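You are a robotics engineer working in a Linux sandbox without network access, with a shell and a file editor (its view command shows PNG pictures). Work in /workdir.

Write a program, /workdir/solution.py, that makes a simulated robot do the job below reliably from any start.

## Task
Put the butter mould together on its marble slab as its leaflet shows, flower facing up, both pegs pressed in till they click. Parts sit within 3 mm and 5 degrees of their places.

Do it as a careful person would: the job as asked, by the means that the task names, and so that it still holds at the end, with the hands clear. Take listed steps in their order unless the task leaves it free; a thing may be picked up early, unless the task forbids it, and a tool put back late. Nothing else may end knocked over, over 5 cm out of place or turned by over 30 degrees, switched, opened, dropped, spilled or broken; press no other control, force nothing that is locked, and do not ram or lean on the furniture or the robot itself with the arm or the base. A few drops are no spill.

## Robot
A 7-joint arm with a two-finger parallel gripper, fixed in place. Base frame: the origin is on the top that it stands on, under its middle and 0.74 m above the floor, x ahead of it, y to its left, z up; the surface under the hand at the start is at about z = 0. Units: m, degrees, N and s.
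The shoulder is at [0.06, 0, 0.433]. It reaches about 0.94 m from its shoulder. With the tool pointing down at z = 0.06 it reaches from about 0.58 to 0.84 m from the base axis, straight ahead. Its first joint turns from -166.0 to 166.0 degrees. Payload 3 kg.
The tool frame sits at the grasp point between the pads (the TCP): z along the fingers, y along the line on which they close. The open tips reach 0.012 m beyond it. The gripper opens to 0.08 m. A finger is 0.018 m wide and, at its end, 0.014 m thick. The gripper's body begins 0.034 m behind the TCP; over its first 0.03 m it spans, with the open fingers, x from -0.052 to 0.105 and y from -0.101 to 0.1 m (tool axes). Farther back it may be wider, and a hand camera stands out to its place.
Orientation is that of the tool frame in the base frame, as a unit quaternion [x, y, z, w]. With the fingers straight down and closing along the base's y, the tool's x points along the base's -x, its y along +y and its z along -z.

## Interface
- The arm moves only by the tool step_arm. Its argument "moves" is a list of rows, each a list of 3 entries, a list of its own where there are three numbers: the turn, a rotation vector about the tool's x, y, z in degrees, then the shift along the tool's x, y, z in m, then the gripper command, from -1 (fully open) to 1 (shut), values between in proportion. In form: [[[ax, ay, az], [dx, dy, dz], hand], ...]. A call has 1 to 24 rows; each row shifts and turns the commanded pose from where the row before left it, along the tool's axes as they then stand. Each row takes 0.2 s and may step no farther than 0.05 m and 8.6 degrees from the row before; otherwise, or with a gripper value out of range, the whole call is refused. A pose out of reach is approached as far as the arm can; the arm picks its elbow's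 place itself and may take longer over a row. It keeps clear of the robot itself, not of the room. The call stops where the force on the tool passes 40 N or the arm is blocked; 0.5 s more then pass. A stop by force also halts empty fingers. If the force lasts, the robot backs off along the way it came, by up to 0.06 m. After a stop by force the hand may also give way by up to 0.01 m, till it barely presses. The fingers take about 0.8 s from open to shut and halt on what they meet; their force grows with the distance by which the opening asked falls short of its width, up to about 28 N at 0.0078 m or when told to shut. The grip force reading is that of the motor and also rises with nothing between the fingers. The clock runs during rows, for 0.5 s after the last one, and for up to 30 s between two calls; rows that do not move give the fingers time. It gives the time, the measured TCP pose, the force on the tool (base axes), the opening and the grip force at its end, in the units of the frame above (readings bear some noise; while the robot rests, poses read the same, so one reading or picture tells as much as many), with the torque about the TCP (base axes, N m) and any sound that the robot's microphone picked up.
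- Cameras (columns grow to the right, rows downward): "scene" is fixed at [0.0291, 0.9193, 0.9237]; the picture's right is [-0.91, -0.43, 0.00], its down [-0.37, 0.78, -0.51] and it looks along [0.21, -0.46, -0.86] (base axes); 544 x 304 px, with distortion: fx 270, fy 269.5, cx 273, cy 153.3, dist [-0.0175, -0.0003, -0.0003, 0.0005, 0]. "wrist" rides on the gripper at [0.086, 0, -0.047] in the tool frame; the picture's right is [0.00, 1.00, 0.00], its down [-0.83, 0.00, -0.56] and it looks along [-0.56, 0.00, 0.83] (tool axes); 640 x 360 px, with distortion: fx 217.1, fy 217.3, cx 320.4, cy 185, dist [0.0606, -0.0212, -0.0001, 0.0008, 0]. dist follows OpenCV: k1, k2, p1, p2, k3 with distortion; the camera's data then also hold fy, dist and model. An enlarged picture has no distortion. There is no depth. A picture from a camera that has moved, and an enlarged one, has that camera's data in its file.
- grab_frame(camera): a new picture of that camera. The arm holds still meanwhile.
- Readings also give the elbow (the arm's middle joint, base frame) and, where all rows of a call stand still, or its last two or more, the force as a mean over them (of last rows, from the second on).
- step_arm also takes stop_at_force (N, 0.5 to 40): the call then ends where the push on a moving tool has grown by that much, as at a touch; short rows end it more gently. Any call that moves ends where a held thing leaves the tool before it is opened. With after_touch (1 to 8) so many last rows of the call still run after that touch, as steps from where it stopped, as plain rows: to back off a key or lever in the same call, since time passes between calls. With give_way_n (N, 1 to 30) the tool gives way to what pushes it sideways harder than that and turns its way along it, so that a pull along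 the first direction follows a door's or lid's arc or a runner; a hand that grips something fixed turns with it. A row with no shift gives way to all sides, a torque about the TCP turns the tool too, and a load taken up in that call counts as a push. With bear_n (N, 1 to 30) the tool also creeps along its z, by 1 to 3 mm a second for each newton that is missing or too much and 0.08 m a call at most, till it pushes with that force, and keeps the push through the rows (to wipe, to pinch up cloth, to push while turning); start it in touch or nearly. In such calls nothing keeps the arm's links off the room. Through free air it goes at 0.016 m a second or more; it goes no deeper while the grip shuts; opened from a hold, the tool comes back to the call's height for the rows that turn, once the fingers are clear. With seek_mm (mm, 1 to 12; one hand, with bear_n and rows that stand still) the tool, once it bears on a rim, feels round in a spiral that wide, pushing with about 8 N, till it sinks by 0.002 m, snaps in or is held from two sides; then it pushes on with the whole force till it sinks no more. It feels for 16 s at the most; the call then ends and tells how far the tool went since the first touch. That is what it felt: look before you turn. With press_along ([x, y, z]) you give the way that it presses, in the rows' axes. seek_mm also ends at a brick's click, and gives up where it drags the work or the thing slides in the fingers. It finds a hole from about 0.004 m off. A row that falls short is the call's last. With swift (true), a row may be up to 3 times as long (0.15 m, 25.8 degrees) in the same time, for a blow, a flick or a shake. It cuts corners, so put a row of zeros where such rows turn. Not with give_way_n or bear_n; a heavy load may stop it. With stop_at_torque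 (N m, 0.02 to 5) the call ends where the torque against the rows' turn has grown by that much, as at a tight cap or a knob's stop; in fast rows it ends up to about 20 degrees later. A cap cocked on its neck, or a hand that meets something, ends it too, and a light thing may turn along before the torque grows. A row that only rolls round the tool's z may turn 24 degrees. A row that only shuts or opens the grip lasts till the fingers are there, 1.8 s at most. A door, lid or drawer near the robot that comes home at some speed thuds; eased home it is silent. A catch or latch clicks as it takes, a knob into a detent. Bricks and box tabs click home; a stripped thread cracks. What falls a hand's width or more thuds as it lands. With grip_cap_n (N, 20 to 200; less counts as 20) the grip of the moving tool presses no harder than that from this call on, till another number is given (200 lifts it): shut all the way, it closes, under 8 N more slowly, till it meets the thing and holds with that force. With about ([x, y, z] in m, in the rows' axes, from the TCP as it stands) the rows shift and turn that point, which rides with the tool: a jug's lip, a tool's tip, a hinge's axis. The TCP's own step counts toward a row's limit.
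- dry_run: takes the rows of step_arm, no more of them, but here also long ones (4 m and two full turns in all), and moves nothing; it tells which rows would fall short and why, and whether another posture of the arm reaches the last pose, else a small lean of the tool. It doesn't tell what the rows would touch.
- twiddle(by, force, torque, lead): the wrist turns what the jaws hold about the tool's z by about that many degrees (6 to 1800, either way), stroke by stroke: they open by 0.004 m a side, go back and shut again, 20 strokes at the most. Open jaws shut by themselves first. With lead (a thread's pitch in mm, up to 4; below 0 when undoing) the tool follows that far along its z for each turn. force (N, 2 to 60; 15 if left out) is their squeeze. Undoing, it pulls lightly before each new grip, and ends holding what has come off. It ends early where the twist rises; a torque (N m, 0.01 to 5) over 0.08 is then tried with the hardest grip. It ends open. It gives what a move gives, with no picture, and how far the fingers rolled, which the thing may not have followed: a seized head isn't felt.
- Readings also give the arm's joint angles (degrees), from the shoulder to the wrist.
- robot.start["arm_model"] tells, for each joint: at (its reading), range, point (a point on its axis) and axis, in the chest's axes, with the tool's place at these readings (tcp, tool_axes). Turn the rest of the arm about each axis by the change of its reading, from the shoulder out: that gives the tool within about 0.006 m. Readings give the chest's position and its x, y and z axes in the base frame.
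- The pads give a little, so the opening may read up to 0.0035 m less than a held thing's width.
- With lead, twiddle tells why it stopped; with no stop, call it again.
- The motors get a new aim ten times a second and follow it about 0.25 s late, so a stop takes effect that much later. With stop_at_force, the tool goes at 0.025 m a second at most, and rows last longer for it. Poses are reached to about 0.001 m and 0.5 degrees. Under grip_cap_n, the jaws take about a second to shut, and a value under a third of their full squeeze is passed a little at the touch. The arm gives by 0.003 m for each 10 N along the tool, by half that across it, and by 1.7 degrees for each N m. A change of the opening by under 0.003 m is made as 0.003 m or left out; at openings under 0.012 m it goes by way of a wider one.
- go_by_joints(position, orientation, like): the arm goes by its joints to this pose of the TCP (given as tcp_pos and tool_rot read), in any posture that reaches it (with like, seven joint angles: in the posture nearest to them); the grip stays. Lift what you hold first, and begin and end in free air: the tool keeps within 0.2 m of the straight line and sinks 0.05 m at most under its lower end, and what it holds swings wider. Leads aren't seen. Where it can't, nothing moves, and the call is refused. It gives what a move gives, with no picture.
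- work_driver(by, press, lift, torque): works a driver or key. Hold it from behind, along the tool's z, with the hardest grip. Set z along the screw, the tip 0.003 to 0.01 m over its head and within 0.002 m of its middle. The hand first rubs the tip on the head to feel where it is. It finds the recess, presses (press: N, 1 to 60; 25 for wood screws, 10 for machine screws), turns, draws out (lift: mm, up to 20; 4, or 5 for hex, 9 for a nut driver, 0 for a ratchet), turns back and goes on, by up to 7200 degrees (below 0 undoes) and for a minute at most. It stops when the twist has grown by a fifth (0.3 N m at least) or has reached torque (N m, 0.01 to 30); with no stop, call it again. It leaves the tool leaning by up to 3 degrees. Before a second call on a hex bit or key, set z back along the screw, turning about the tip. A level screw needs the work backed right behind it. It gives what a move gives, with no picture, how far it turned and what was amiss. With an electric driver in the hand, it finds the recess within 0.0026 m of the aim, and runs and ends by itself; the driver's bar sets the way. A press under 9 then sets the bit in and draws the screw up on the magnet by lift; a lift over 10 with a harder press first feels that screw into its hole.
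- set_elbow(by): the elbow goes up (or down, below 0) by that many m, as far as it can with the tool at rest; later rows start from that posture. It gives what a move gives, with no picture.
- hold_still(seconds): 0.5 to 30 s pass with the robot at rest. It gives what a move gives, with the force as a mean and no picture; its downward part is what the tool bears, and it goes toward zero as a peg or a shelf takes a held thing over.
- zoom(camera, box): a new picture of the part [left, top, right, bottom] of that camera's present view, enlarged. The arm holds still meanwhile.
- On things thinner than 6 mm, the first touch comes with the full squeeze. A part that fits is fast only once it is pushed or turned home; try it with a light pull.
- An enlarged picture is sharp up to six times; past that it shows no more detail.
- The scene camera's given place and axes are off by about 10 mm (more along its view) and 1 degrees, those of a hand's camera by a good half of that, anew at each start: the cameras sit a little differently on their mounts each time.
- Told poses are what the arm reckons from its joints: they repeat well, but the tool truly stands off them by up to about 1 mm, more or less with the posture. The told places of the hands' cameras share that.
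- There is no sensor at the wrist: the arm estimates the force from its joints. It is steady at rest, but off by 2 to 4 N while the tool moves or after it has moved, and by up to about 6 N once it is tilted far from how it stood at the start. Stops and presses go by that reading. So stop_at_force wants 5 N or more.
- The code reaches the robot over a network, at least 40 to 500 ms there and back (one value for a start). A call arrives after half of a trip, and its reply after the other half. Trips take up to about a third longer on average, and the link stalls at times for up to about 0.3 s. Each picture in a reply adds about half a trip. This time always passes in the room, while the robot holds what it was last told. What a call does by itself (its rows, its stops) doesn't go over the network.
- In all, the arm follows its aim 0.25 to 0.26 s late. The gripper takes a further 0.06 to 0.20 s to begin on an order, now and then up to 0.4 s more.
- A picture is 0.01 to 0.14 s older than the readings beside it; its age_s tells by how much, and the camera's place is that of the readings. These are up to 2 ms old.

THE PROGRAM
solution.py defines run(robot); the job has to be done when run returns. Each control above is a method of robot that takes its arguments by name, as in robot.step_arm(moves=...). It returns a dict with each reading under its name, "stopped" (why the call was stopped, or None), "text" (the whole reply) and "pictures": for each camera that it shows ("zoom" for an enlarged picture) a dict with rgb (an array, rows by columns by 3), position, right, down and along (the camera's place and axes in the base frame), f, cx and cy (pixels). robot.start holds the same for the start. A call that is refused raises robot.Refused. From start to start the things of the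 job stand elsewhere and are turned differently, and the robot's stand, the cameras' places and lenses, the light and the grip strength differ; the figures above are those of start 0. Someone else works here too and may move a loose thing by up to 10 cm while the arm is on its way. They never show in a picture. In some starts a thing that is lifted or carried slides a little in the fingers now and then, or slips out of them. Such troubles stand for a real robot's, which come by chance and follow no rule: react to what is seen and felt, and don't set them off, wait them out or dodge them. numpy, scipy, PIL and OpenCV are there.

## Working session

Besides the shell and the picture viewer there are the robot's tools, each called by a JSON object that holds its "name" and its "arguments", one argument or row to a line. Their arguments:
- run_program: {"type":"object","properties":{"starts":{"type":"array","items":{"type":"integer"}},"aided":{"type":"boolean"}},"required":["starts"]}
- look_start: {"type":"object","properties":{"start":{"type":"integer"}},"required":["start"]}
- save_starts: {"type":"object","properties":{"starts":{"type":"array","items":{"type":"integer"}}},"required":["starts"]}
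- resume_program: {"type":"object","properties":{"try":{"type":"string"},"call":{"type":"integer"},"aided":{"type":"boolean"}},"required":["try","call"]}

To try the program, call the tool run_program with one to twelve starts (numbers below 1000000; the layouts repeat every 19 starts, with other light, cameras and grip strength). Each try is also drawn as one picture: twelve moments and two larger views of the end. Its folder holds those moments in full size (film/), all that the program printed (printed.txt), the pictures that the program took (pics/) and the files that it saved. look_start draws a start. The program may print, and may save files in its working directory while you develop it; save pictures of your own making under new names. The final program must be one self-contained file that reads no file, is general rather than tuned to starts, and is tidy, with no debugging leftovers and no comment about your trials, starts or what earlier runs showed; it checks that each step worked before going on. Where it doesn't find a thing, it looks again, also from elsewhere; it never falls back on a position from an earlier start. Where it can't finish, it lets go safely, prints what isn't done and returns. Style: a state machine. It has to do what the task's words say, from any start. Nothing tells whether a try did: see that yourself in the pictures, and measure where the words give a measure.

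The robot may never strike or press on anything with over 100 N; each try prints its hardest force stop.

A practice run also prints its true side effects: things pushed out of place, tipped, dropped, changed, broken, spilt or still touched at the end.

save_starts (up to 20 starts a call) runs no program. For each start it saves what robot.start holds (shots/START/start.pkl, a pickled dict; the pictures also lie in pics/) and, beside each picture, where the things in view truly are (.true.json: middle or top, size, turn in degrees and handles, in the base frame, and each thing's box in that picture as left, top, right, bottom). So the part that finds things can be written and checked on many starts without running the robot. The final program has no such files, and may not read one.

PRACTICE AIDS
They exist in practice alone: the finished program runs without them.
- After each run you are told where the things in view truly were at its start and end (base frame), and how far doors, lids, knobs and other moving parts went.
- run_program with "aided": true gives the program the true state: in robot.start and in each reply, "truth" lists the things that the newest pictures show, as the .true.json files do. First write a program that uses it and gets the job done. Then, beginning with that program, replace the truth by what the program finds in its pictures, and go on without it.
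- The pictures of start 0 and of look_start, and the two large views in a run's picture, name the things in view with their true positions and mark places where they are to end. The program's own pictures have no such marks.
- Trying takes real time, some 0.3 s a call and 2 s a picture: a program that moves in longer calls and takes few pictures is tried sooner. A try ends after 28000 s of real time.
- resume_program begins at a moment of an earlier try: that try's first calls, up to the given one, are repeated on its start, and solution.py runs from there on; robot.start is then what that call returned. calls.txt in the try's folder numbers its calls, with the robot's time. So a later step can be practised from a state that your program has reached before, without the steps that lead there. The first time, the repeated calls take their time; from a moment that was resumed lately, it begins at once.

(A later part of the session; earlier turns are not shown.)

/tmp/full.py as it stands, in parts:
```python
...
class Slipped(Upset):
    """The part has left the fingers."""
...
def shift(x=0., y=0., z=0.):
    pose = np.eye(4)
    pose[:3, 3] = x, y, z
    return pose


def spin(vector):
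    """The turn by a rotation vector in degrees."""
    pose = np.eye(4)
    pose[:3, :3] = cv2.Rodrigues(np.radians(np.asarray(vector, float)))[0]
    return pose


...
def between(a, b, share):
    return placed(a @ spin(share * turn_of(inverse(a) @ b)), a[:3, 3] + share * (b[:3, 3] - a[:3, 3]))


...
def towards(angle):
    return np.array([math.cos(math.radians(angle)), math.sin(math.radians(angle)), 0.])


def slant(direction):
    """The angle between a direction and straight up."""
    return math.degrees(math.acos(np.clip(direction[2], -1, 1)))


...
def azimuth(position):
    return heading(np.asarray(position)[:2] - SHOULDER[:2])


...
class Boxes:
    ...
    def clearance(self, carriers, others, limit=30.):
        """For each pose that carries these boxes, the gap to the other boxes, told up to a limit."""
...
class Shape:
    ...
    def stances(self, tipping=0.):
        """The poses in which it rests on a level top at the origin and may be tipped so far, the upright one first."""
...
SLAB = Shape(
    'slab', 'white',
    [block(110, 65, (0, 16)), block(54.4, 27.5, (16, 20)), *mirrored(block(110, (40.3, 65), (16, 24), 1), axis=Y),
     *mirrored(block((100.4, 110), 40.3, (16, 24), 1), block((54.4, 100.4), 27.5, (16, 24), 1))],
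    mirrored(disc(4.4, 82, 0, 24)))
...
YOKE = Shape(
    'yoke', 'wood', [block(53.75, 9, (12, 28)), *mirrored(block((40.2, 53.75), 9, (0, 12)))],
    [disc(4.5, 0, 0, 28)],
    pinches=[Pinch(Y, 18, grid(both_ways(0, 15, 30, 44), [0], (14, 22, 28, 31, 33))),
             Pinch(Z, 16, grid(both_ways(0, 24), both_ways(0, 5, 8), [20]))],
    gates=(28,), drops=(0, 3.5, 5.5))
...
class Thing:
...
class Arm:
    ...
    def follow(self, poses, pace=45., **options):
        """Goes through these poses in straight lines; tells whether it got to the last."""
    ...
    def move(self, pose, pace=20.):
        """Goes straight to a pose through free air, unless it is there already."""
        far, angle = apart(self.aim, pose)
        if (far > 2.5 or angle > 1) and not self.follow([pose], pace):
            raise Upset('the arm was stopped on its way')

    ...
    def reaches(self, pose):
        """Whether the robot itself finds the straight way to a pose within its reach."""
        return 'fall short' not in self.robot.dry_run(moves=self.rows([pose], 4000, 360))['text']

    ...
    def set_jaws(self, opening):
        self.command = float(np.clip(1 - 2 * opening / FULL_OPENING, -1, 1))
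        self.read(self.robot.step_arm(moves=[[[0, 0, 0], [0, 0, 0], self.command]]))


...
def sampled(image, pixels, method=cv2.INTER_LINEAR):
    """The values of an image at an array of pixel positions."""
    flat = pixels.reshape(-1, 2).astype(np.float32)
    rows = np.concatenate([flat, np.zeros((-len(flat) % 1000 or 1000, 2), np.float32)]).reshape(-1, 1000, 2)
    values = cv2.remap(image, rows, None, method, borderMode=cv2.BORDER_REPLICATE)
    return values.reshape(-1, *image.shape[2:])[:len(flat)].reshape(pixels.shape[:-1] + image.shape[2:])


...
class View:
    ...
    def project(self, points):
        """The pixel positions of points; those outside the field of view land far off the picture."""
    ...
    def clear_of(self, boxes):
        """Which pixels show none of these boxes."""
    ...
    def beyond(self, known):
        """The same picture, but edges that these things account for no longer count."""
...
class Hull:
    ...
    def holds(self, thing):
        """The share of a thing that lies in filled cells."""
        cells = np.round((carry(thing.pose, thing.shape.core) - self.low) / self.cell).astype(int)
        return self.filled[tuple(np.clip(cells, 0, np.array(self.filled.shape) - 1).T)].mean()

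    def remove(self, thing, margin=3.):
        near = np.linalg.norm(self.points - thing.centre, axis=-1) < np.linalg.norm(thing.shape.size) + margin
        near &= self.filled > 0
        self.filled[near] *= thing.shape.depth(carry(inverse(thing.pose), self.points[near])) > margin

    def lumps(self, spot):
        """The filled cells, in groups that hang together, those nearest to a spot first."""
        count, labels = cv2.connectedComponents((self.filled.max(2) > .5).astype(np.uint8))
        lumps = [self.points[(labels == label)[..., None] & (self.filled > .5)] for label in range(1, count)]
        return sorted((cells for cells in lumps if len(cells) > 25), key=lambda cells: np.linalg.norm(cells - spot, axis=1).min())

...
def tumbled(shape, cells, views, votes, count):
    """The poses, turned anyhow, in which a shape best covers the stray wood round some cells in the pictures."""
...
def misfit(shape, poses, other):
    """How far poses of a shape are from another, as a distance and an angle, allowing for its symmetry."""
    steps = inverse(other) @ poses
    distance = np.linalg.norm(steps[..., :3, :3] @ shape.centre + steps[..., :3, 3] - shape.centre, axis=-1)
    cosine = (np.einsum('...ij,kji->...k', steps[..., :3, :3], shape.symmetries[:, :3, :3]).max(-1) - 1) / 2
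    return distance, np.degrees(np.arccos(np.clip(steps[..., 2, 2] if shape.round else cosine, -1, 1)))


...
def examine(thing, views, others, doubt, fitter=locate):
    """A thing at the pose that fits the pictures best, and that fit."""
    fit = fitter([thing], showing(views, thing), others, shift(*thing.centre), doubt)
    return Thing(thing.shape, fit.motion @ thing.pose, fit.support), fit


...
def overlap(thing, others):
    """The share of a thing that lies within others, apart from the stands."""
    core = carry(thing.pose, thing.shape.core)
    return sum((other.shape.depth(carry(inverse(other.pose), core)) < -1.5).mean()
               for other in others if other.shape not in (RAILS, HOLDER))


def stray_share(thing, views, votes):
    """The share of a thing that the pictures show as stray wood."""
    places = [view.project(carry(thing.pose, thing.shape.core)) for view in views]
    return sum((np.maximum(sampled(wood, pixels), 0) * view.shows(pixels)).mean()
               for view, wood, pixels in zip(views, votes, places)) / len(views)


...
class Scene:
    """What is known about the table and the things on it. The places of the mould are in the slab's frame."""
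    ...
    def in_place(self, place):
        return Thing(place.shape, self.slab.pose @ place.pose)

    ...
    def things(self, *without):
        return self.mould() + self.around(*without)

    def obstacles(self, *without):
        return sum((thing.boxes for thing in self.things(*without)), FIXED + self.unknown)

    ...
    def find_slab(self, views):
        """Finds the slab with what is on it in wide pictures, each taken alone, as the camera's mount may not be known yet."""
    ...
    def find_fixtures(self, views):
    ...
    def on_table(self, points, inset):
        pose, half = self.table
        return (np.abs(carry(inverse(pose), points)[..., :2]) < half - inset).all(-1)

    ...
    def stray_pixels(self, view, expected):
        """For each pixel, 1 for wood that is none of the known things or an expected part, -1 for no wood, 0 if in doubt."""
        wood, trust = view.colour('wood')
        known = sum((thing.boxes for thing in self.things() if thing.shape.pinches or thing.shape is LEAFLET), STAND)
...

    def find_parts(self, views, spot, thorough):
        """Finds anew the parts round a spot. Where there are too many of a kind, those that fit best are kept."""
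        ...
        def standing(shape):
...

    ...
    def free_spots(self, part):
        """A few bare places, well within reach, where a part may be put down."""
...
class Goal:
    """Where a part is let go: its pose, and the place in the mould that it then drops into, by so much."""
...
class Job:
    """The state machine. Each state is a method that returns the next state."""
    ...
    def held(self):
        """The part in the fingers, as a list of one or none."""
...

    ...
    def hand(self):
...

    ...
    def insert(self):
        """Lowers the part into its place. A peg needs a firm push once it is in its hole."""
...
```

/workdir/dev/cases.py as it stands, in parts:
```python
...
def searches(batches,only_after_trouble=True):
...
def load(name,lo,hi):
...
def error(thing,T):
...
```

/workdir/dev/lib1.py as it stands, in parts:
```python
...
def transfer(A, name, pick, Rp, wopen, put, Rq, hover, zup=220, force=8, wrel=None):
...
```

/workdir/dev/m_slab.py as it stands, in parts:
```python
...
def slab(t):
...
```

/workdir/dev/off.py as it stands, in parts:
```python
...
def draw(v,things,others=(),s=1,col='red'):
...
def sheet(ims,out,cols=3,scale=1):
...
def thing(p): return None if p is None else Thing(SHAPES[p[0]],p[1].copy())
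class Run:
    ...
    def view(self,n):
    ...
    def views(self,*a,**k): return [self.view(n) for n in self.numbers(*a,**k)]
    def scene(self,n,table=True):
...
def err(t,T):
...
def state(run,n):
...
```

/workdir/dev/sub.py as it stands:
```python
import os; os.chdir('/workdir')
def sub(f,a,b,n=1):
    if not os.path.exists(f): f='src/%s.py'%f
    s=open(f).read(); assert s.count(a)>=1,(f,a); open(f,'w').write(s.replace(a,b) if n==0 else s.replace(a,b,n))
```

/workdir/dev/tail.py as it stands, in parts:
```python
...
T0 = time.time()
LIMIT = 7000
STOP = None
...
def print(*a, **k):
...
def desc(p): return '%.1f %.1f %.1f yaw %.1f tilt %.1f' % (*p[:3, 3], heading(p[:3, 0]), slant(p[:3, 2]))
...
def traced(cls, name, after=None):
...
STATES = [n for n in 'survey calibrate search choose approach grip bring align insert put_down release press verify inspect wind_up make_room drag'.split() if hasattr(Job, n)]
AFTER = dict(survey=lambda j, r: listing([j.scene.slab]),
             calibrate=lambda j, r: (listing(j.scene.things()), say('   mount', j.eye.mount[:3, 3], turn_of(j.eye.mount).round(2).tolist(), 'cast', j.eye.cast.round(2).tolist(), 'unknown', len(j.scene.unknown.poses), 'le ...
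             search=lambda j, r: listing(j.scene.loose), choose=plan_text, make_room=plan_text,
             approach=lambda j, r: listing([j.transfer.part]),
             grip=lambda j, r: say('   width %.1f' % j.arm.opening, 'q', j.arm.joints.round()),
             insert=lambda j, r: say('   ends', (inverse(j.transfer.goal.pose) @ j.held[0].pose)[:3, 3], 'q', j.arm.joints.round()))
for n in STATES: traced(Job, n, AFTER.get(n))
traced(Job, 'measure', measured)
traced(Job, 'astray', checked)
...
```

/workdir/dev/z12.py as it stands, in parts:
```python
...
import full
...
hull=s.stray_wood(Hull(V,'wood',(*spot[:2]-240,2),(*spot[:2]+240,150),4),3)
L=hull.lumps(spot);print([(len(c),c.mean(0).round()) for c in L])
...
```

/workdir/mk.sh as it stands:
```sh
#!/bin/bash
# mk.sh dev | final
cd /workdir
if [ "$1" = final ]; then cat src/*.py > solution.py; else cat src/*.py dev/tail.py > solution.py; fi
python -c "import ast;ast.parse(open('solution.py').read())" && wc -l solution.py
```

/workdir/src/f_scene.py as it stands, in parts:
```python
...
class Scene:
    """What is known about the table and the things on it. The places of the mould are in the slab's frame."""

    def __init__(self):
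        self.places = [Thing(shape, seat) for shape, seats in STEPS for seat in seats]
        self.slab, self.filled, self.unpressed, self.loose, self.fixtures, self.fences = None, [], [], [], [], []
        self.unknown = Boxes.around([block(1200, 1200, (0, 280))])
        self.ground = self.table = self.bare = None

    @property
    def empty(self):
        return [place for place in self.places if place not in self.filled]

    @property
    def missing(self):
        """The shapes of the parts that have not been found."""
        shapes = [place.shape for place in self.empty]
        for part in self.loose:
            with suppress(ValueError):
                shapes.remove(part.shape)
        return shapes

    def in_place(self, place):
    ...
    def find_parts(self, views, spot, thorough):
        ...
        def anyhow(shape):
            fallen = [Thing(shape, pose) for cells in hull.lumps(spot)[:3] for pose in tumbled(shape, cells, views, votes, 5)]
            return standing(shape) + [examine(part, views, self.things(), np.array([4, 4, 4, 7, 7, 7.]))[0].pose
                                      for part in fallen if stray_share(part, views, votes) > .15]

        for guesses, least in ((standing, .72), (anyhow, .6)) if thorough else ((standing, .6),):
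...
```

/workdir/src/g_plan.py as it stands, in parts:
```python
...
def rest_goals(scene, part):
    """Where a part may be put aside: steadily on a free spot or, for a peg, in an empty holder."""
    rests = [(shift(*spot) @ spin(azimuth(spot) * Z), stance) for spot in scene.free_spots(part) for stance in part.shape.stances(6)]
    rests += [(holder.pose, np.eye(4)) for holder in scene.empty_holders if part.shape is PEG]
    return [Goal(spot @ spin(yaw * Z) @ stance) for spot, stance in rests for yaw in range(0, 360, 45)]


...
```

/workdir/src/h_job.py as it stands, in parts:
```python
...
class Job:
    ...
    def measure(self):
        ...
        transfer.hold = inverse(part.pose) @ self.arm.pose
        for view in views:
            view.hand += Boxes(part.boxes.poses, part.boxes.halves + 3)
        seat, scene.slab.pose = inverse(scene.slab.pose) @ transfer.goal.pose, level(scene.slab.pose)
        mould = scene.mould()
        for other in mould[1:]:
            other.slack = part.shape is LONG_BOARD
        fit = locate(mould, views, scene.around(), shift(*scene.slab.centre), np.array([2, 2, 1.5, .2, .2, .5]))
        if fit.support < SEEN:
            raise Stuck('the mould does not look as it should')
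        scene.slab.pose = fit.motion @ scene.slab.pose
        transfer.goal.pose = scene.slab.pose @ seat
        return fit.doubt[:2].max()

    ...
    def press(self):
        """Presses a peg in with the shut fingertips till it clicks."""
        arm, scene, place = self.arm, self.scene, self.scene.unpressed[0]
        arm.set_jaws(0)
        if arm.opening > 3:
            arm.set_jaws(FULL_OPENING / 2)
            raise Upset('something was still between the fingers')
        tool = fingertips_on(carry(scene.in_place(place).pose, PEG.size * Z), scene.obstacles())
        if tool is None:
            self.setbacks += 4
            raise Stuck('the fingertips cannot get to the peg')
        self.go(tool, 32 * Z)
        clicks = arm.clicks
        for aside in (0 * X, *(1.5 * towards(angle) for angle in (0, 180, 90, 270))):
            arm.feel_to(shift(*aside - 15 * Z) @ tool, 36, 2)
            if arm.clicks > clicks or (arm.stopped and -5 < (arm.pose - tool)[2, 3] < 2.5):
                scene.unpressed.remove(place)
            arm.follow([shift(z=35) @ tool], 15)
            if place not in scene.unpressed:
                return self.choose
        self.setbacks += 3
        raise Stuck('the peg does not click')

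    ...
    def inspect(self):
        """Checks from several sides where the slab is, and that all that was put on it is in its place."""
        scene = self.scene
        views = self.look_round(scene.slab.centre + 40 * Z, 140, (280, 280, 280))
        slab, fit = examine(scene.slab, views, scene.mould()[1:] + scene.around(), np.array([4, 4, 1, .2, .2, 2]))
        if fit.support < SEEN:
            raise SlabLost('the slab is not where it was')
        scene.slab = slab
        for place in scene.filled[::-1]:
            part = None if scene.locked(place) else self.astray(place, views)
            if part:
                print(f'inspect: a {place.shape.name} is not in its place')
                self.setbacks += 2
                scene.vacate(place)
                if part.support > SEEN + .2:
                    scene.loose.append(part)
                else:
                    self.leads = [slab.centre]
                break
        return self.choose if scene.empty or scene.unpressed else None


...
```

View /tmp/a.png

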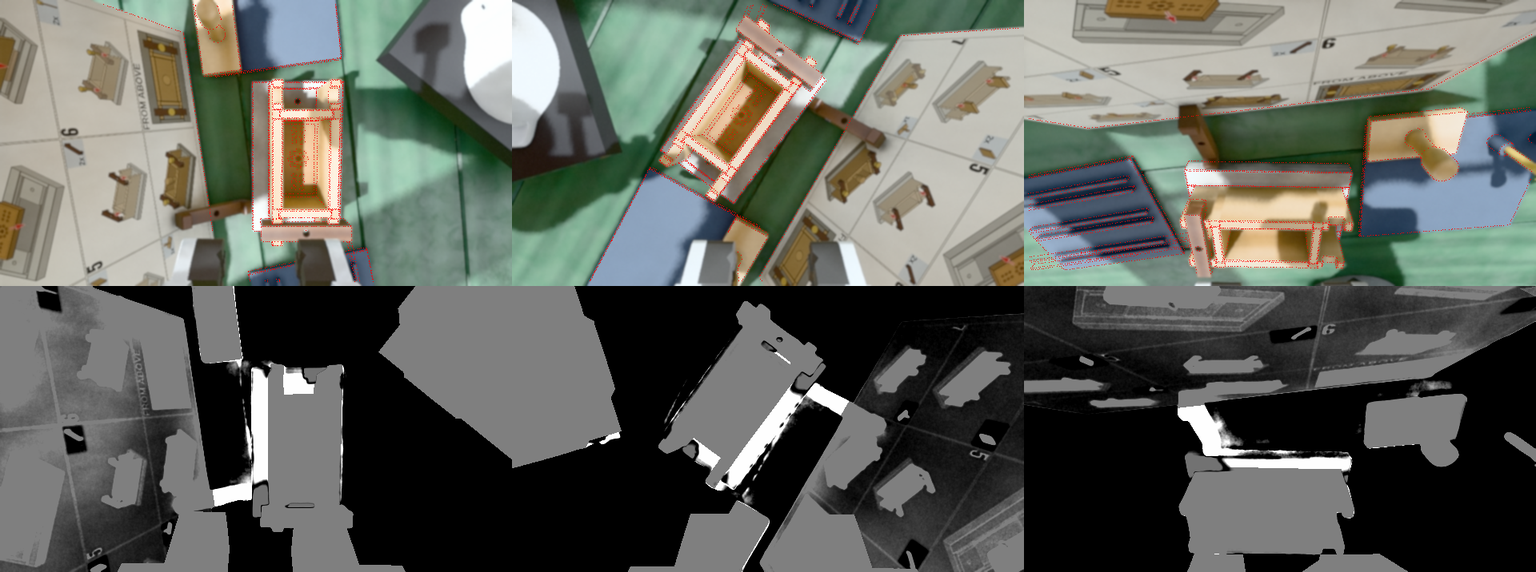

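```bash
cd /workdir && cat > /tmp/p.py <<'EOF'
import sys; sys.path.insert(0,'/workdir/dev')
from sub import sub
sub('f_scene','''        """For each pixel, 1 for wood that is none of the known things or an expected part, -1 for no wood, 0 if in doubt."""
''','''        """For each pixel, 1 for wood that is none of the known things or an expected part, -1 for no wood, 0 if in doubt.

        The marble takes on the colour of the wood beside it, so it counts for little.
        """
''')
sub('f_scene','''        stray = np.max([view.clear_of(known) * self.on_table(view.ground, 0), *(1 - view.clear_of(part.boxes) for part in expected)], 0)
''','''        stray = view.clear_of(known) * self.on_table(view.ground, 0) * (.25 + .75 * view.clear_of(self.slab.boxes))
        stray = np.max([stray, *(1 - view.clear_of(part.boxes) for part in expected)], 0)
''')
sub('d_vision_find','''    middles, turned = random.choice(cells, 2000), Rotation.random(2000, random)
''','''    appeal = np.exp(sum(sampled(wood, view.project(cells)) for view, wood in zip(views, votes)) * 2.)
    middles, turned = random.choice(cells, 2000, p=appeal / appeal.sum()), Rotation.random(2000, random)
''')
EOF
python /tmp/p.py; cd dev; python z12.py | head -8; sed -n '/^def tumbled/,/^def rough/p' ../src/d_vision_find.py | head -8
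```

```text
[ 326.02 -176.69   40.65] [('walnut yoke', [0.368, -0.073, 0.086], 0), ('walnut yoke', [0.434, -0.169, 0.044], 143)] [('yoke', array([ 327.17, -177.46,   35.4 ])), ('peg', array([ 142.8 , -381.17,   80.43])), ('peg', array([ 107.58, -416.41,   80.55])), ('plunger', array([ 232.87, -321.91,   28.14]))] []
[(32246, array([ 331., -142.,   85.])), (9198, array([ 284., -322.,   81.])), (39, array([ 514., -183.,  127.])), (38, array([ 277., -414.,   12.]))]
50/6 0.47 -> 50/6 0.35 -18 holds 0.44
48/37 0.50 -> 49/39 0.37 -16 holds 0.59
7/63 0.53 -> 6/47 0.54 24 holds 0.87
14/88 0.58 -> 14/100 0.50 12 holds 0.74
49/19 0.44 -> 51/17 0.37 -16 holds 0.63
239/7 0.00 -> 238/10 0.35 -13 holds 0.72
def tumbled(shape, cells, views, votes, count):
    """The poses, turned anyhow, in which a shape best covers the stray wood round some cells in the pictures."""
    random = np.random.default_rng(0)
    appeal = np.exp(sum(sampled(wood, view.project(cells)) for view, wood in zip(views, votes)) * 2.)
    middles, turned = random.choice(cells, 2000, p=appeal / appeal.sum()), Rotation.random(2000, random)
    for spread in (12, 8, 5, 3, 2, 1):
        poses = twisted(np.hstack([middles - turned.apply(shape.centre), turned.as_rotvec(degrees=True)]))
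        points = carry(poses, shape.skin)
```

```bash
cd /workdir/dev && cat >> z12.py <<'EOF'
print()
P=tumbled(YOKE,L[0],V,votes,12)
for pose in P:
    t=Thing(YOKE,pose);t2,f=examine(t,V,s.things(),np.array([4,4,4,7,7,7.]))
    print('%.0f/%.0f'%error(t,T),'%.2f'%stray_share(t,V,votes),'-> %.0f/%.0f'%error(t2,T),'%.2f %.0f holds %.2f'%(f.support,f.evidence,hull.holds(t2)))
print()
for a in range(0,360,30):
    t=Thing(YOKE,P[2]@shift(z=20)@spin(a*X)@shift(z=-20));t2,f=examine(t,V,s.things(),np.array([4,4,4,7,7,7.]))
    print('%.0f/%.0f'%error(t,T),'%.2f'%stray_share(t,V,votes),'-> %.0f/%.0f'%error(t2,T),'%.2f %.0f holds %.2f'%(f.support,f.evidence,hull.holds(t2)))
EOF
python z12.py | tail -26
```

```text
49/23 0.50 -> 49/15 0.41 -4 holds 0.42
42/104 0.48 -> 44/106 0.34 -22 holds 0.78
9/65 0.52 -> 9/49 0.54 22 holds 0.77
9/85 0.55 -> 10/84 0.37 -16 holds 0.81
7/107 0.59 -> 6/102 0.61 35 holds 0.86
27/123 0.57 -> 22/131 0.51 13 holds 0.64
5/6 0.59 -> 2/1 0.76 73 holds 0.88
3/17 0.57 -> 4/16 0.47 7 holds 0.91
13/105 0.48 -> 11/89 0.45 3 holds 0.74
48/11 0.45 -> 48/10 0.40 -6 holds 0.41
6/32 0.57 -> 7/35 0.48 9 holds 0.85
8/101 0.58 -> 9/101 0.38 -14 holds 0.92

9/65 0.52 -> 9/49 0.54 22 holds 0.77
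7/41 0.50 -> 8/36 0.47 7 holds 0.79
6/18 0.50 -> 7/13 0.44 1 holds 0.77
5/1 0.52 -> 2/0 0.76 73 holds 0.88
6/0 0.54 -> 2/1 0.74 67 holds 0.88
8/17 0.52 -> 6/10 0.43 -2 holds 0.99
9/41 0.51 -> 10/53 0.47 6 holds 0.78
11/65 0.48 -> 8/72 0.55 26 holds 0.86
11/88 0.46 -> 7/75 0.48 10 holds 0.87
12/105 0.46 -> 14/104 0.64 42 holds 0.81
11/106 0.49 -> 13/99 0.63 34 holds 0.79
10/89 0.52 -> 13/99 0.44 0 holds 0.72
```

```bash
cd /workdir && cat > /tmp/p.py <<'EOF'
import sys; sys.path.insert(0,'/workdir/dev')
from sub import sub
sub('f_scene','''            fallen = [Thing(shape, pose) for cells in hull.lumps(spot)[:3] for pose in tumbled(shape, cells, views, votes, 5)]
            return standing(shape) + [examine(part, views, self.things(), np.array([4, 4, 4, 7, 7, 7.]))[0].pose
                                      for part in fallen if stray_share(part, views, votes) > .15]
''','''            fallen = [Thing(shape, pose) for cells in hull.lumps(spot)[:3] for pose in tumbled(shape, cells, views, votes, 12)]
            fallen = [part for part in on_mould + fallen if part.shape is shape and stray_share(part, views, votes) > .2]
            return standing(shape) + [examine(part, views, self.things(), np.array([4, 4, 4, 7, 7, 7.]))[0].pose for part in fallen]
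''')
sub('f_scene','''    @property
    def empty_holders(self):
        return [holder for holder in self.fixtures if holder.shape is HOLDER
                and all(np.linalg.norm((part.centre - holder.centre)[:2]) > 15 for part in self.loose)]

''','')
sub('g_plan','''    """Where a part may be put aside: steadily on a free spot or, for a peg, in an empty holder."""
    rests = [(shift(*spot) @ spin(azimuth(spot) * Z), stance) for spot in scene.free_spots(part) for stance in part.shape.stances(6)]
    rests += [(holder.pose, np.eye(4)) for holder in scene.empty_holders if part.shape is PEG]
    return [Goal(spot @ spin(yaw * Z) @ stance) for spot, stance in rests for yaw in range(0, 360, 45)]
''','''    """Where a part may be put aside steadily on a free spot."""
    return [Goal(shift(*spot) @ spin((azimuth(spot) + yaw) * Z) @ stance)
            for spot in scene.free_spots(part) for stance in part.shape.stances(6) for yaw in range(0, 360, 45)]
''')
sub('h_job','''            if arm.clicks > clicks or (arm.stopped and -5 < (arm.pose - tool)[2, 3] < 2.5):
                scene.unpressed.remove(place)
            arm.follow([shift(z=35) @ tool], 15)
            if place not in scene.unpressed:
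                return self.choose
''','''            height = (arm.pose - tool)[2, 3]
            if arm.clicks > clicks or (arm.stopped and -5 < height < 2.5):
                scene.unpressed.remove(place)
            arm.follow([shift(z=35) @ tool], 15)
            if place not in scene.unpressed:
                return self.choose
            if height <= -5:
                break
''')
sub('h_job','''        if fit.support < SEEN:
            return found if fit.evidence < -5 else None
        shifted = (off > PLACE_TOLERANCE + (20 * raised, 0)).any() and fit.evidence > 1.1 * in_place.evidence + 12
        return found if shifted else None
''','''        gone = in_place.evidence < -4 and not (raised and fit.support > SEEN + .1)
        shifted = (off > PLACE_TOLERANCE + (20 * raised, 0)).any() and fit.evidence > 1.1 * max(0, in_place.evidence) + 12
        return found if gone or shifted else None
''')
sub('h_job','''                if part.support > SEEN + .2:
                    scene.loose.append(part)
                else:
                    self.leads = [slab.centre]
                break
''','''                scene.loose.append(part)
                if part.support < SEEN + .2:
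                    self.leads = [part.centre]
                break
''')
EOF
python /tmp/p.py; cat > dev/z13.py <<'EOF'
from cases import *
allc={(c[0],c[1]):c for c in searches(['024','025','026','028'])}
for n,k,sh in (('024_start9',177,YOKE),('025_start15',297,YOKE),('025_start15',352,YOKE),('028_start57',304,PEG),('028_start57',338,PEG),('024_start9',303,None))[int(sys.argv[1])::2]:
    j,V,spot,T=load(*allc[(n,k)]);s=j.scene
    s.loose=[p for p in s.loose if error(p,T)[0]<30]
    if sh:
        pl=min((p for p in s.empty if p.shape is sh),key=lambda p:error(s.in_place(p),T)[0])
        s.loose.append(s.in_place(pl));spot=s.loose[-1].centre*(1,1,0)+40*Z
    old=list(s.loose);t0=time.time()
    s.find_parts(V,spot,True)
    print(n,k,'%.0fs'%(time.time()-t0),' '.join('%s %.0f/%.0f(%.2f) tilt %.0f;'%(p.shape.name[:5],*error(p,T),p.support,slant(p.pose[:3,2])) for p in s.loose if p not in old),[x.name for x in s.missing],flush=True)
EOF
cd dev;  export OMP_NUM_THREADS=1 OPENBLAS_NUM_THREADS=1; python z13.py 0 & sleep 3; python z13.py 1; wait
```

```text
025_start15 297 21s yoke 1/0(0.87) tilt 9; plung 2/0(0.90) tilt 0; ['peg']
028_start57 304 8s peg 1/0(0.76) tilt 4; plung 1/0(0.88) tilt 0; []
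024_start9 177 33s long  2/3(0.69) tilt 2; yoke 1/0(0.91) tilt 9; []
024_start9 303 15s yoke 1/1(0.76) tilt 144; []
025_start15 352 14s yoke 1/0(0.89) tilt 9; ['peg']
028_start57 338 4s peg 1/0(0.81) tilt 4; []
```

```bash
cd /workdir && cat > /tmp/p.py <<'EOF'
import sys; sys.path.insert(0,'/workdir/dev')
from sub import sub
sub('dev/tail.py','''for n in STATES: traced(Job, n, AFTER.get(n))
''','''DROPS = 2
def dropping(f):
    def bring(j):
        if not hasattr(SPY, 'rnd'):
            SPY.rnd = np.random.default_rng(int(abs(SPY.start['pictures']['wrist']['rgb'].astype(int).sum())))
            SPY.doomed = set(SPY.rnd.permutation(10)[:DROPS].tolist())
        k = len(j.scene.filled)
        if k in SPY.doomed:
            SPY.doomed.remove(k)
            arm, ob = j.arm, j.scene.obstacles()
            up = shift(z=SPY.rnd.uniform(30, 90)) @ arm.aim
            if arm.reaches(up):
                arm.move(up)
                side = shift(*SPY.rnd.uniform(0, 70) * towards(SPY.rnd.uniform(0, 360))) @ up @ spin(SPY.rnd.normal(0, 4, 3))
                if j.hand.clearance(np.array([between(up, side, s) for s in (.3, .6, 1)]), ob).min() > 8 and arm.reaches(side): arm.move(side)
                print('FORCED DROP', j.transfer.part.shape.name, desc(j.held[0].pose))
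                arm.loaded = False
                arm.set_jaws(j.transfer.width + 14)
                time.sleep(.5)
                raise Slipped('forced')
        return f(j)
    return bring
if DROPS: Job.bring = dropping(Job.bring)
for n in STATES: traced(Job, n, AFTER.get(n))
''')
EOF
python /tmp/p.py; cat > dev/z14.py <<'EOF'
from cases import *
for d in sorted(glob.glob('/workdir/runs/028_*'))[int(sys.argv[1])::2]:
    name=d.split('/')[-1];R=Run(name);S=pickle.load(open(d+'/states.pkl','rb'))
    n=min(k for k in S if S[k][0]=='search');j=state(name,n);old=j.scene
    V=R.views('survey')[:7];t0=time.time()
    s=Scene();s.find_slab(V);e=misfit(SLAB,s.slab.pose,old.slab.pose)
    R.eye.mount,R.eye.cast=j.eye.mount,j.eye.cast;s.slab=old.slab
    s.find_fixtures(V+R.views('calibrate')[:3])
    print(name,'slab %.0f/%.0f'%e,[(t.shape.name,err(t,old.fixtures)) for t in s.fixtures],len(old.fixtures),'%.0fs'%(time.time()-t0),flush=True)
EOF
cd dev;  export OMP_NUM_THREADS=1 OPENBLAS_NUM_THREADS=1; (python z14.py 0; python z9.py 0 first) > /tmp/z0.txt 2>&1 & sleep 3;  (python z14.py 1; python z9.py 1 first) > /tmp/z1.txt 2>&1; wait; cat /tmp/z0.txt /tmp/z1.txt | sort | cut -c1-230
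```

```text
028 39 29 27s flowe 2/1(0.77) short 281/5(0.68)!! yoke 2/3(0.94) yoke 2/1(0.93) peg 2/0(0.82) peg 2/1(0.80) plung 2/0(0.96) 
028 39 36 31s long  1/0(0.80) long  1/0(0.80) short 2/0(0.73) short 2/0(0.72) 
028 39 69 23s flowe 2/1(0.81) yoke 1/1(0.85) yoke 1/1(0.79) peg 1/0(0.84) peg 1/0(0.83) 
028 41 31 22s flowe 1/0(0.80) yoke 0/0(0.87) yoke 1/1(0.84) peg 1/0(0.85) peg 1/0(0.76) plung 1/0(0.93) 
028 41 38 26s long  1/0(0.80) long  1/0(0.74) short 1/0(0.81) short 2/0(0.74) 
028 57 30 24s flowe 1/0(0.86) short 610/2(0.66)!! yoke 1/1(0.94) yoke 2/1(0.83) peg 2/1(0.79) peg 2/1(0.78) plung 2/0(0.90) 
028 57 36 35s long  1/0(0.80) long  1/0(0.78) short 1/0(0.76) short 2/2(0.72) 
028 59 30 21s flowe 2/0(0.85) yoke 2/0(0.85) yoke 2/1(0.82) peg 1/0(0.79) peg 2/0(0.75) plung 2/0(0.93) 
028 59 36 27s long  2/0(0.82) long  2/0(0.82) short 1/0(0.82) short 2/0(0.74) 
028 61 28 21s long  2/0(0.80) long  1/1(0.77) short 2/1(0.70) short 1/0(0.67) 
028 61 35 25s flowe 1/0(0.80) yoke 1/1(0.86) yoke 1/1(0.83) peg 2/0(0.81) peg 1/0(0.77) plung 1/0(0.78) 
028 63 28 23s flowe 1/1(0.73) yoke 1/1(0.86) yoke 1/0(0.81) peg 1/0(0.79) peg 1/0(0.78) plung 1/0(0.92) 
028 63 34 32s long  1/0(0.79) long  2/2(0.74) short 1/0(0.71) short 1/1(0.71) 
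028 65 28 22s flowe 1/0(0.87) yoke 1/0(0.93) yoke 1/0(0.87) peg 1/0(0.81) peg 1/1(0.80) plung 1/0(0.86) 
028 65 35 33s long  1/0(0.82) long  0/1(0.78) short 1/1(0.74) short 0/0(0.73) 
028 67 28 22s flowe 1/0(0.77) yoke 2/0(0.91) yoke 1/1(0.85) peg 0/0(0.80) peg 1/0(0.78) plung 1/0(0.96) 
028 67 35 24s long  1/0(0.81) long  1/0(0.77) short 1/0(0.74) short 1/0(0.72) 
028 68 28 21s flowe 1/0(0.75) yoke 1/1(0.86) yoke 1/0(0.82) peg 1/0(0.80) peg 1/0(0.73) plung 1/0(0.80) 
028 68 34 23s long  1/1(0.77) long  1/0(0.77) short 2/0(0.68) short 1/0(0.67) 
028 71 30 22s flowe 1/1(0.77) yoke 1/1(0.91) yoke 1/2(0.85) peg 1/0(0.76) peg 0/0(0.75) plung 1/0(0.86) 
028 71 38 26s long  1/0(0.78) long  1/1(0.77) short 1/0(0.72) short 1/0(0.67) 
028 73 30 22s flowe 1/1(0.64) yoke 1/0(0.78) yoke 1/0(0.77) peg 1/0(0.81) peg 1/0(0.75) plung 1/0(0.88) 
028 73 38 25s long  2/0(0.75) long  1/0(0.73) short 2/0(0.70) short 3/2(0.64)  pe:13+0.71
028 74 30 23s flowe 2/0(0.71) yoke 2/0(0.87) yoke 2/1(0.82) peg 2/0(0.84) peg 2/0(0.76) plung 2/0(0.90) 
028 74 37 31s long  1/0(0.74) long  1/0(0.72) short 2/0(0.68) short 1/0(0.65) 
028_start39 slab 11/0 [('leaflet', '0.5/0.1'), ('tray', '0.4/0.1'), ('tray', '9.3/0.6')] 3 32s
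028_start41 slab 12/0 [('leaflet', '1.2/0.2'), ('tray', '1.0/0.2'), ('tray', '0.7/0.2')] 3 33s
028_start57 slab 15/1 [('leaflet', '4.4/0.8'), ('tray', '5.1/0.1'), ('tray', '4.0/0.9')] 3 28s
028_start59 slab 8/0 [('leaflet', '0.5/0.1'), ('tray', '0.3/0.0'), ('tray', '0.6/0.1')] 3 29s
028_start61 slab 12/0 [('leaflet', '0.7/0.3'), ('tray', '0.6/0.1'), ('tray', '1.2/0.1')] 3 26s
028_start63 slab 14/0 [('leaflet', '2.2/0.7'), ('tray', '512.9/1.5'), ('tray', '2.6/0.6')] 2 28s
028_start65 slab 14/0 [('leaflet', '2.9/0.5'), ('tray', '2.1/0.4'), ('tray', '4.2/0.5')] 3 30s
028_start67 slab 6/0 [('leaflet', '1.0/0.3'), ('tray', '1.2/0.3'), ('tray', '1.6/0.2')] 3 27s
028_start68 slab 6/1 [('leaflet', '4.4/0.8'), ('tray', '2.9/0.8'), ('tray', '3.5/0.5')] 3 25s
028_start71 slab 8/0 [('leaflet', '3.1/0.6'), ('tray', '3.0/0.5'), ('tray', '2.4/0.4')] 3 31s
028_start73 slab 10/1 [('leaflet', '3.3/0.4'), ('tray', '1.5/0.2'), ('tray', '1.8/0.3')] 3 27s
028_start74 slab 9/0 [('leaflet', '1.6/0.3'), ('tray', '1.0/0.3'), ('tray', '2.0/0.5')] 3 25s
```

```bash
cd /workdir/dev && cat > z15.py <<'EOF'
from cases import *
allc={(c[0],c[1]):c for c in searches(['028'],False)}
ims=[]
for k in (('028_start39',29),('028_start57',30)):
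    j,V,spot,T=load(*allc[k]);s=j.scene
    s.find_parts(V,spot,False)
    for p in s.loose:
        if p.shape is SHORT_BOARD:
            O=s.things(p);B=[v.beyond(O) for v in V];_,f=examine(p,B,O,np.ones(6),refine)
            keep=s.loose;s.loose=[q for q in keep if q is not p];a=stray_share(p,V,[s.stray_pixels(v,[]) for v in V]);s.loose=keep
            print(desc(p.pose),f.support,f.evidence,a,overlap(p,O))
            ims+=[draw(v,[p],O,col='cyan') for v in V]
sheet(ims,'/tmp/a.png',3,.8)
EOF
python z15.py
```

```text
182.3 61.7 10.6 yaw 93.6 tilt 5.0 0.6270591275952969 16.23767108002847 0.57858187 0.0
382.5 114.5 6.5 yaw 130.3 tilt 2.2 0.5987344021847456 9.686720109237285 0.0 0.03
```

View /tmp/a.png

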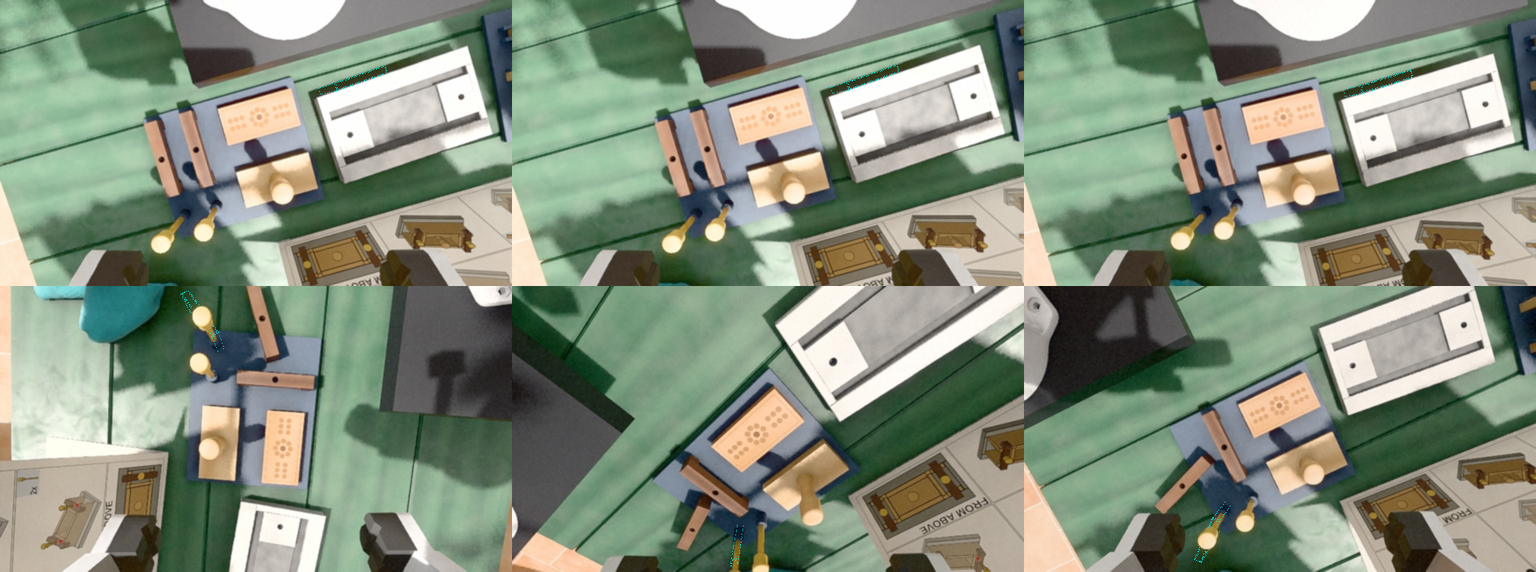

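```bash
cd /workdir && cat > /tmp/p.py <<'EOF'
import sys; sys.path.insert(0,'/workdir/dev')
from sub import sub
sub('d_vision_find','''                    views = [view.beyond([thing]) for view in views]
''','''                    views = [view.beyond([thing]) for view in views]
                    votes = [wood * view.clear_of(thing.boxes) for view, wood in zip(views, votes)]
''')
EOF
python /tmp/p.py; cd dev; python z15.py; cat u6.py | head -30; cd ..; python dev/lint.py
```

```text
182.3 61.7 10.6 yaw 93.6 tilt 5.0 0.6270591275952969 16.23767108002847 0.57858187 0.0
from u5 import *
for n in map(int,sys.argv[1:]):
    sc=scene(n);print(n)
    while sc.empty:
        shape=sc.empty[0].shape;places=[p for p in sc.empty if p.shape is shape];t0=time.time()
        P=[plan_transfer(t,seat_goals(sc,places),[],sc.obstacles(t),[]) for t in sc.loose if t.shape is shape]
        P=[p for p in P if p]
        if not P:
            print('  ',shape.name,'NONE %.0fs'%(time.time()-t0));sc.loose.remove([t for t in sc.loose if t.shape is shape][0]);sc.filled.append(places[0]);continue
        p=min(P,key=lambda p:p.cost);sc.loose.remove(p.part);s=''
        for pose,rise in ((p.part.pose,50),(p.goal.pose,max(50,p.goal.hover+15))):
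            tool=pose@p.hold;q,c=posture(tool,ways_off(tool,rise));s+=' | %.1f %s d%d'%(c,' '.join('%d'%x for x in q[0]),np.abs(q-q[0]).max())
        if p.cost>3: print('  ',shape.name[:5],'%.1f'%p.cost,'t%.0f'%slant(-tool[:3,2]),p.hold[:3,3].round().astype(int),s,'%.0fs'%(time.time()-t0))
        sc.filled.append(p.goal.place)
        if shape is PEG:
            try:
                tool=fingertips_on(carry(sc.in_place(p.goal.place).pose,PEG.size*Z),sc.obstacles());q,c=posture(tool,[40*Z])
                if c>1.2 or slant(-tool[:3,2])>1: print('      press t%.0f %.1f'%(slant(-tool[:3,2]),c),q[0].round().astype(int))
            except NoWay: print('      press NONE')
undefined []
unused ['down', 'math', 'rows', 'run', 'tool']
odd attrs []
long lines [6, 7, 28, 37, 40, 44]
```

```bash
cd /workdir/dev; export OMP_NUM_THREADS=1 OPENBLAS_NUM_THREADS=1; python u6.py 0 1 2 3 4 5 6 7 8 > /tmp/z0.txt 2>&1 & sleep 3; python u6.py 9 10 11 12 13 14 15 16 17 18 > /tmp/z1.txt 2>&1; wait; cat /tmp/z0.txt /tmp/z1.txt | cut -c1-130 | grep -v -e long -e short -e yoke -e flowe -e plung | tr '\n' ';' | sed 's/;   /  /g' | tr ';' '\n'; grep -c NONE /tmp/z0.txt /tmp/z1.txt
```

```text
0
1  peg 4.2 t10 [-4 -2 87]  | 0.8 -15 21 -20 162 -45 2 -20 d17 | 0.8 44 13 4 165 10 9 6 d24 20s     press t10 1.1 [ 51   9  -1 169   5  13   0]  peg 5.1 t30 [-4  0 87]  | 0.2 -35 24 0 146 -28 37 -188 d9 | 1.0 7 13 4 166 7 29 -178 d26 12s     press t10 2.4 [ -14   19    7  159 -145  -10 -162]
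2
3  peg 3.8 t0 [ 0  0 87]  | 0.1 -77 25 0 153 1 1 26 d13 | 1.3 -2 17 0 166 -3 -4 98 d27 16s  peg 4.4 t20 [ 0  0 87]  | 0.1 -75 24 2 146 20 27 12 d10 | 0.6 -32 13 0 165 4 21 0 d24 10s     press t20 0.6 [-37   8   3 167  -4  25   0]
4  peg 4.7 t20 [-4  0 87]  | 0.1 -65 24 -2 147 -16 27 -10 d10 | 1.3 -3 11 0 167 0 20 0 d25 10s     press t10 2.0 [ -40   20   16  155 -147   -8 -132]
5  peg 4.7 t20 [ 0  0 87]  | 0.2 -28 22 5 152 25 23 12 d10 | 0.8 15 13 5 165 13 20 4 d25 8s     press t10 1.9 [  -6   21    8  153 -141  -11   38]
6
7  peg 3.9 t10 [ 0  0 87]  | 0.2 -22 21 1 157 4 10 -176 d13 | 0.9 21 13 -1 166 -8 9 -182 d25 4s     press t10 1.0 [ 21   9   1 168   5  13   2]
8  peg 3.2 t0 [ 0  0 87]  | 0.7 14 22 0 164 0 -7 -106 d17 | 0.1 52 20 0 155 0 3 -72 d21 9s  peg 3.5 t0 [ 0  0 87]  | 1.1 5 22 0 165 0 -8 -24 d18 | 0.1 65 30 0 131 0 17 30 d14 2s
9  peg 3.8 t0 [ 0  0 87]  | 0.1 -84 26 0 148 0 4 22 d12 | 1.3 -13 17 0 166 0 -4 98 d27 17s  peg 4.6 t20 [ 0  0 87]  | 0.1 -83 26 3 141 13 30 12 d9 | 0.9 -47 13 2 166 5 20 2 d25 11s     press t10 1.9 [ -85   20   21  155 -148   -5   68]
10  peg 4.2 t20 [ 0  0 87]  | 0.5 -57 22 -6 151 -61 19 -18 d15 | 0.6 -13 13 -8 164 -26 20 -8 d24 7s     press t20 0.4 [-25   8   1 166   5  26   2]
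11  peg 3.2 t0 [ 0  0 87]  | 0.7 14 22 0 164 0 -7 -106 d17 | 0.1 49 20 0 155 0 3 -74 d20 9s  peg 3.5 t0 [ 0  0 87]  | 1.1 5 22 0 165 0 -8 -24 d18 | 0.1 63 30 0 131 0 17 28 d14 2s
12  peg 4.4 t10 [-4  2 87]  | 0.2 -22 21 1 156 4 11 4 d13 | 1.3 21 13 -2 167 -14 9 -2 d26 7s     press t20 0.2 [ 19   9   2 164   3  27   2]
13  peg 3.6 t0 [ 0  0 87]  | 0.1 -84 26 0 148 0 4 -158 d12 | 1.0 -12 17 -1 165 -7 -3 -110 d26 15s  peg 4.1 t20 [ 0  0 87]  | 0.1 -83 26 3 141 13 30 12 d9 | 0.4 -41 14 0 163 4 22 0 d24 10s     press t20 0.4 [-41   8  -2 166   2  26   0]
14  peg 3.5 t0 [ 0  0 87]  | 0.8 -1 22 0 164 0 -7 -128 d17 | 0.4 66 18 0 162 1 -1 -50 d24 2s
15  peg 6.0 t30 [-4  2 87]  | 0.1 -75 30 -1 132 0 46 -2 d9 | 2.0 -15 11 -4 169 -1 29 -2 d26 13s     press t10 2.7 [ -37   19   -5  159 -144  -12 -182]
16  peg 4.3 t20 [ 0  0 87]  | 0.5 -65 24 -6 149 -65 19 -22 d15 | 0.8 -20 13 -10 164 -36 20 -10 d24 8s     press t20 0.3 [-34   9   2 165  -3  26   0]
17
18  peg 3.6 t10 [-4  2 87]  | 0.1 -87 23 -1 150 -4 15 -186 d11 | 0.8 -29 15 7 165 24 8 -170 d25 17s     press t10 1.0 [ -23    9    1  168    5   13 -178]  peg 6.1 t40 [-2 -4 87]  | 0.5 -74 25 4 149 -76 42 -8 d13 | 0.9 16 15 -1 165 -19 38 0 d26 9s     press t10 3.3 [ 13  19  13 162 143 -12  18]
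/tmp/z0.txt:1
/tmp/z1.txt:0
```

```bash
cd /workdir; grep -B6 NONE /tmp/z0.txt | cut -c1-120; sed -i 's/^LIMIT = 7000/LIMIT = 6000/' dev/tail.py; ./mk.sh dev; cp -r src bak/src_032
```

```text
0
   yoke 3.1 t10 [-15   0  33]  | 0.9 25 34 8 162 -5 -8 38 d16 | 0.2 58 25 7 143 23 16 48 d11 1s
   yoke 4.1 t10 [44  0 31]  | 1.3 -2 40 0 163 -26 -21 92 d16 | 0.1 61 42 2 107 13 33 58 d7 0s
1
   flower print NONE 0s
2310 solution.py
```

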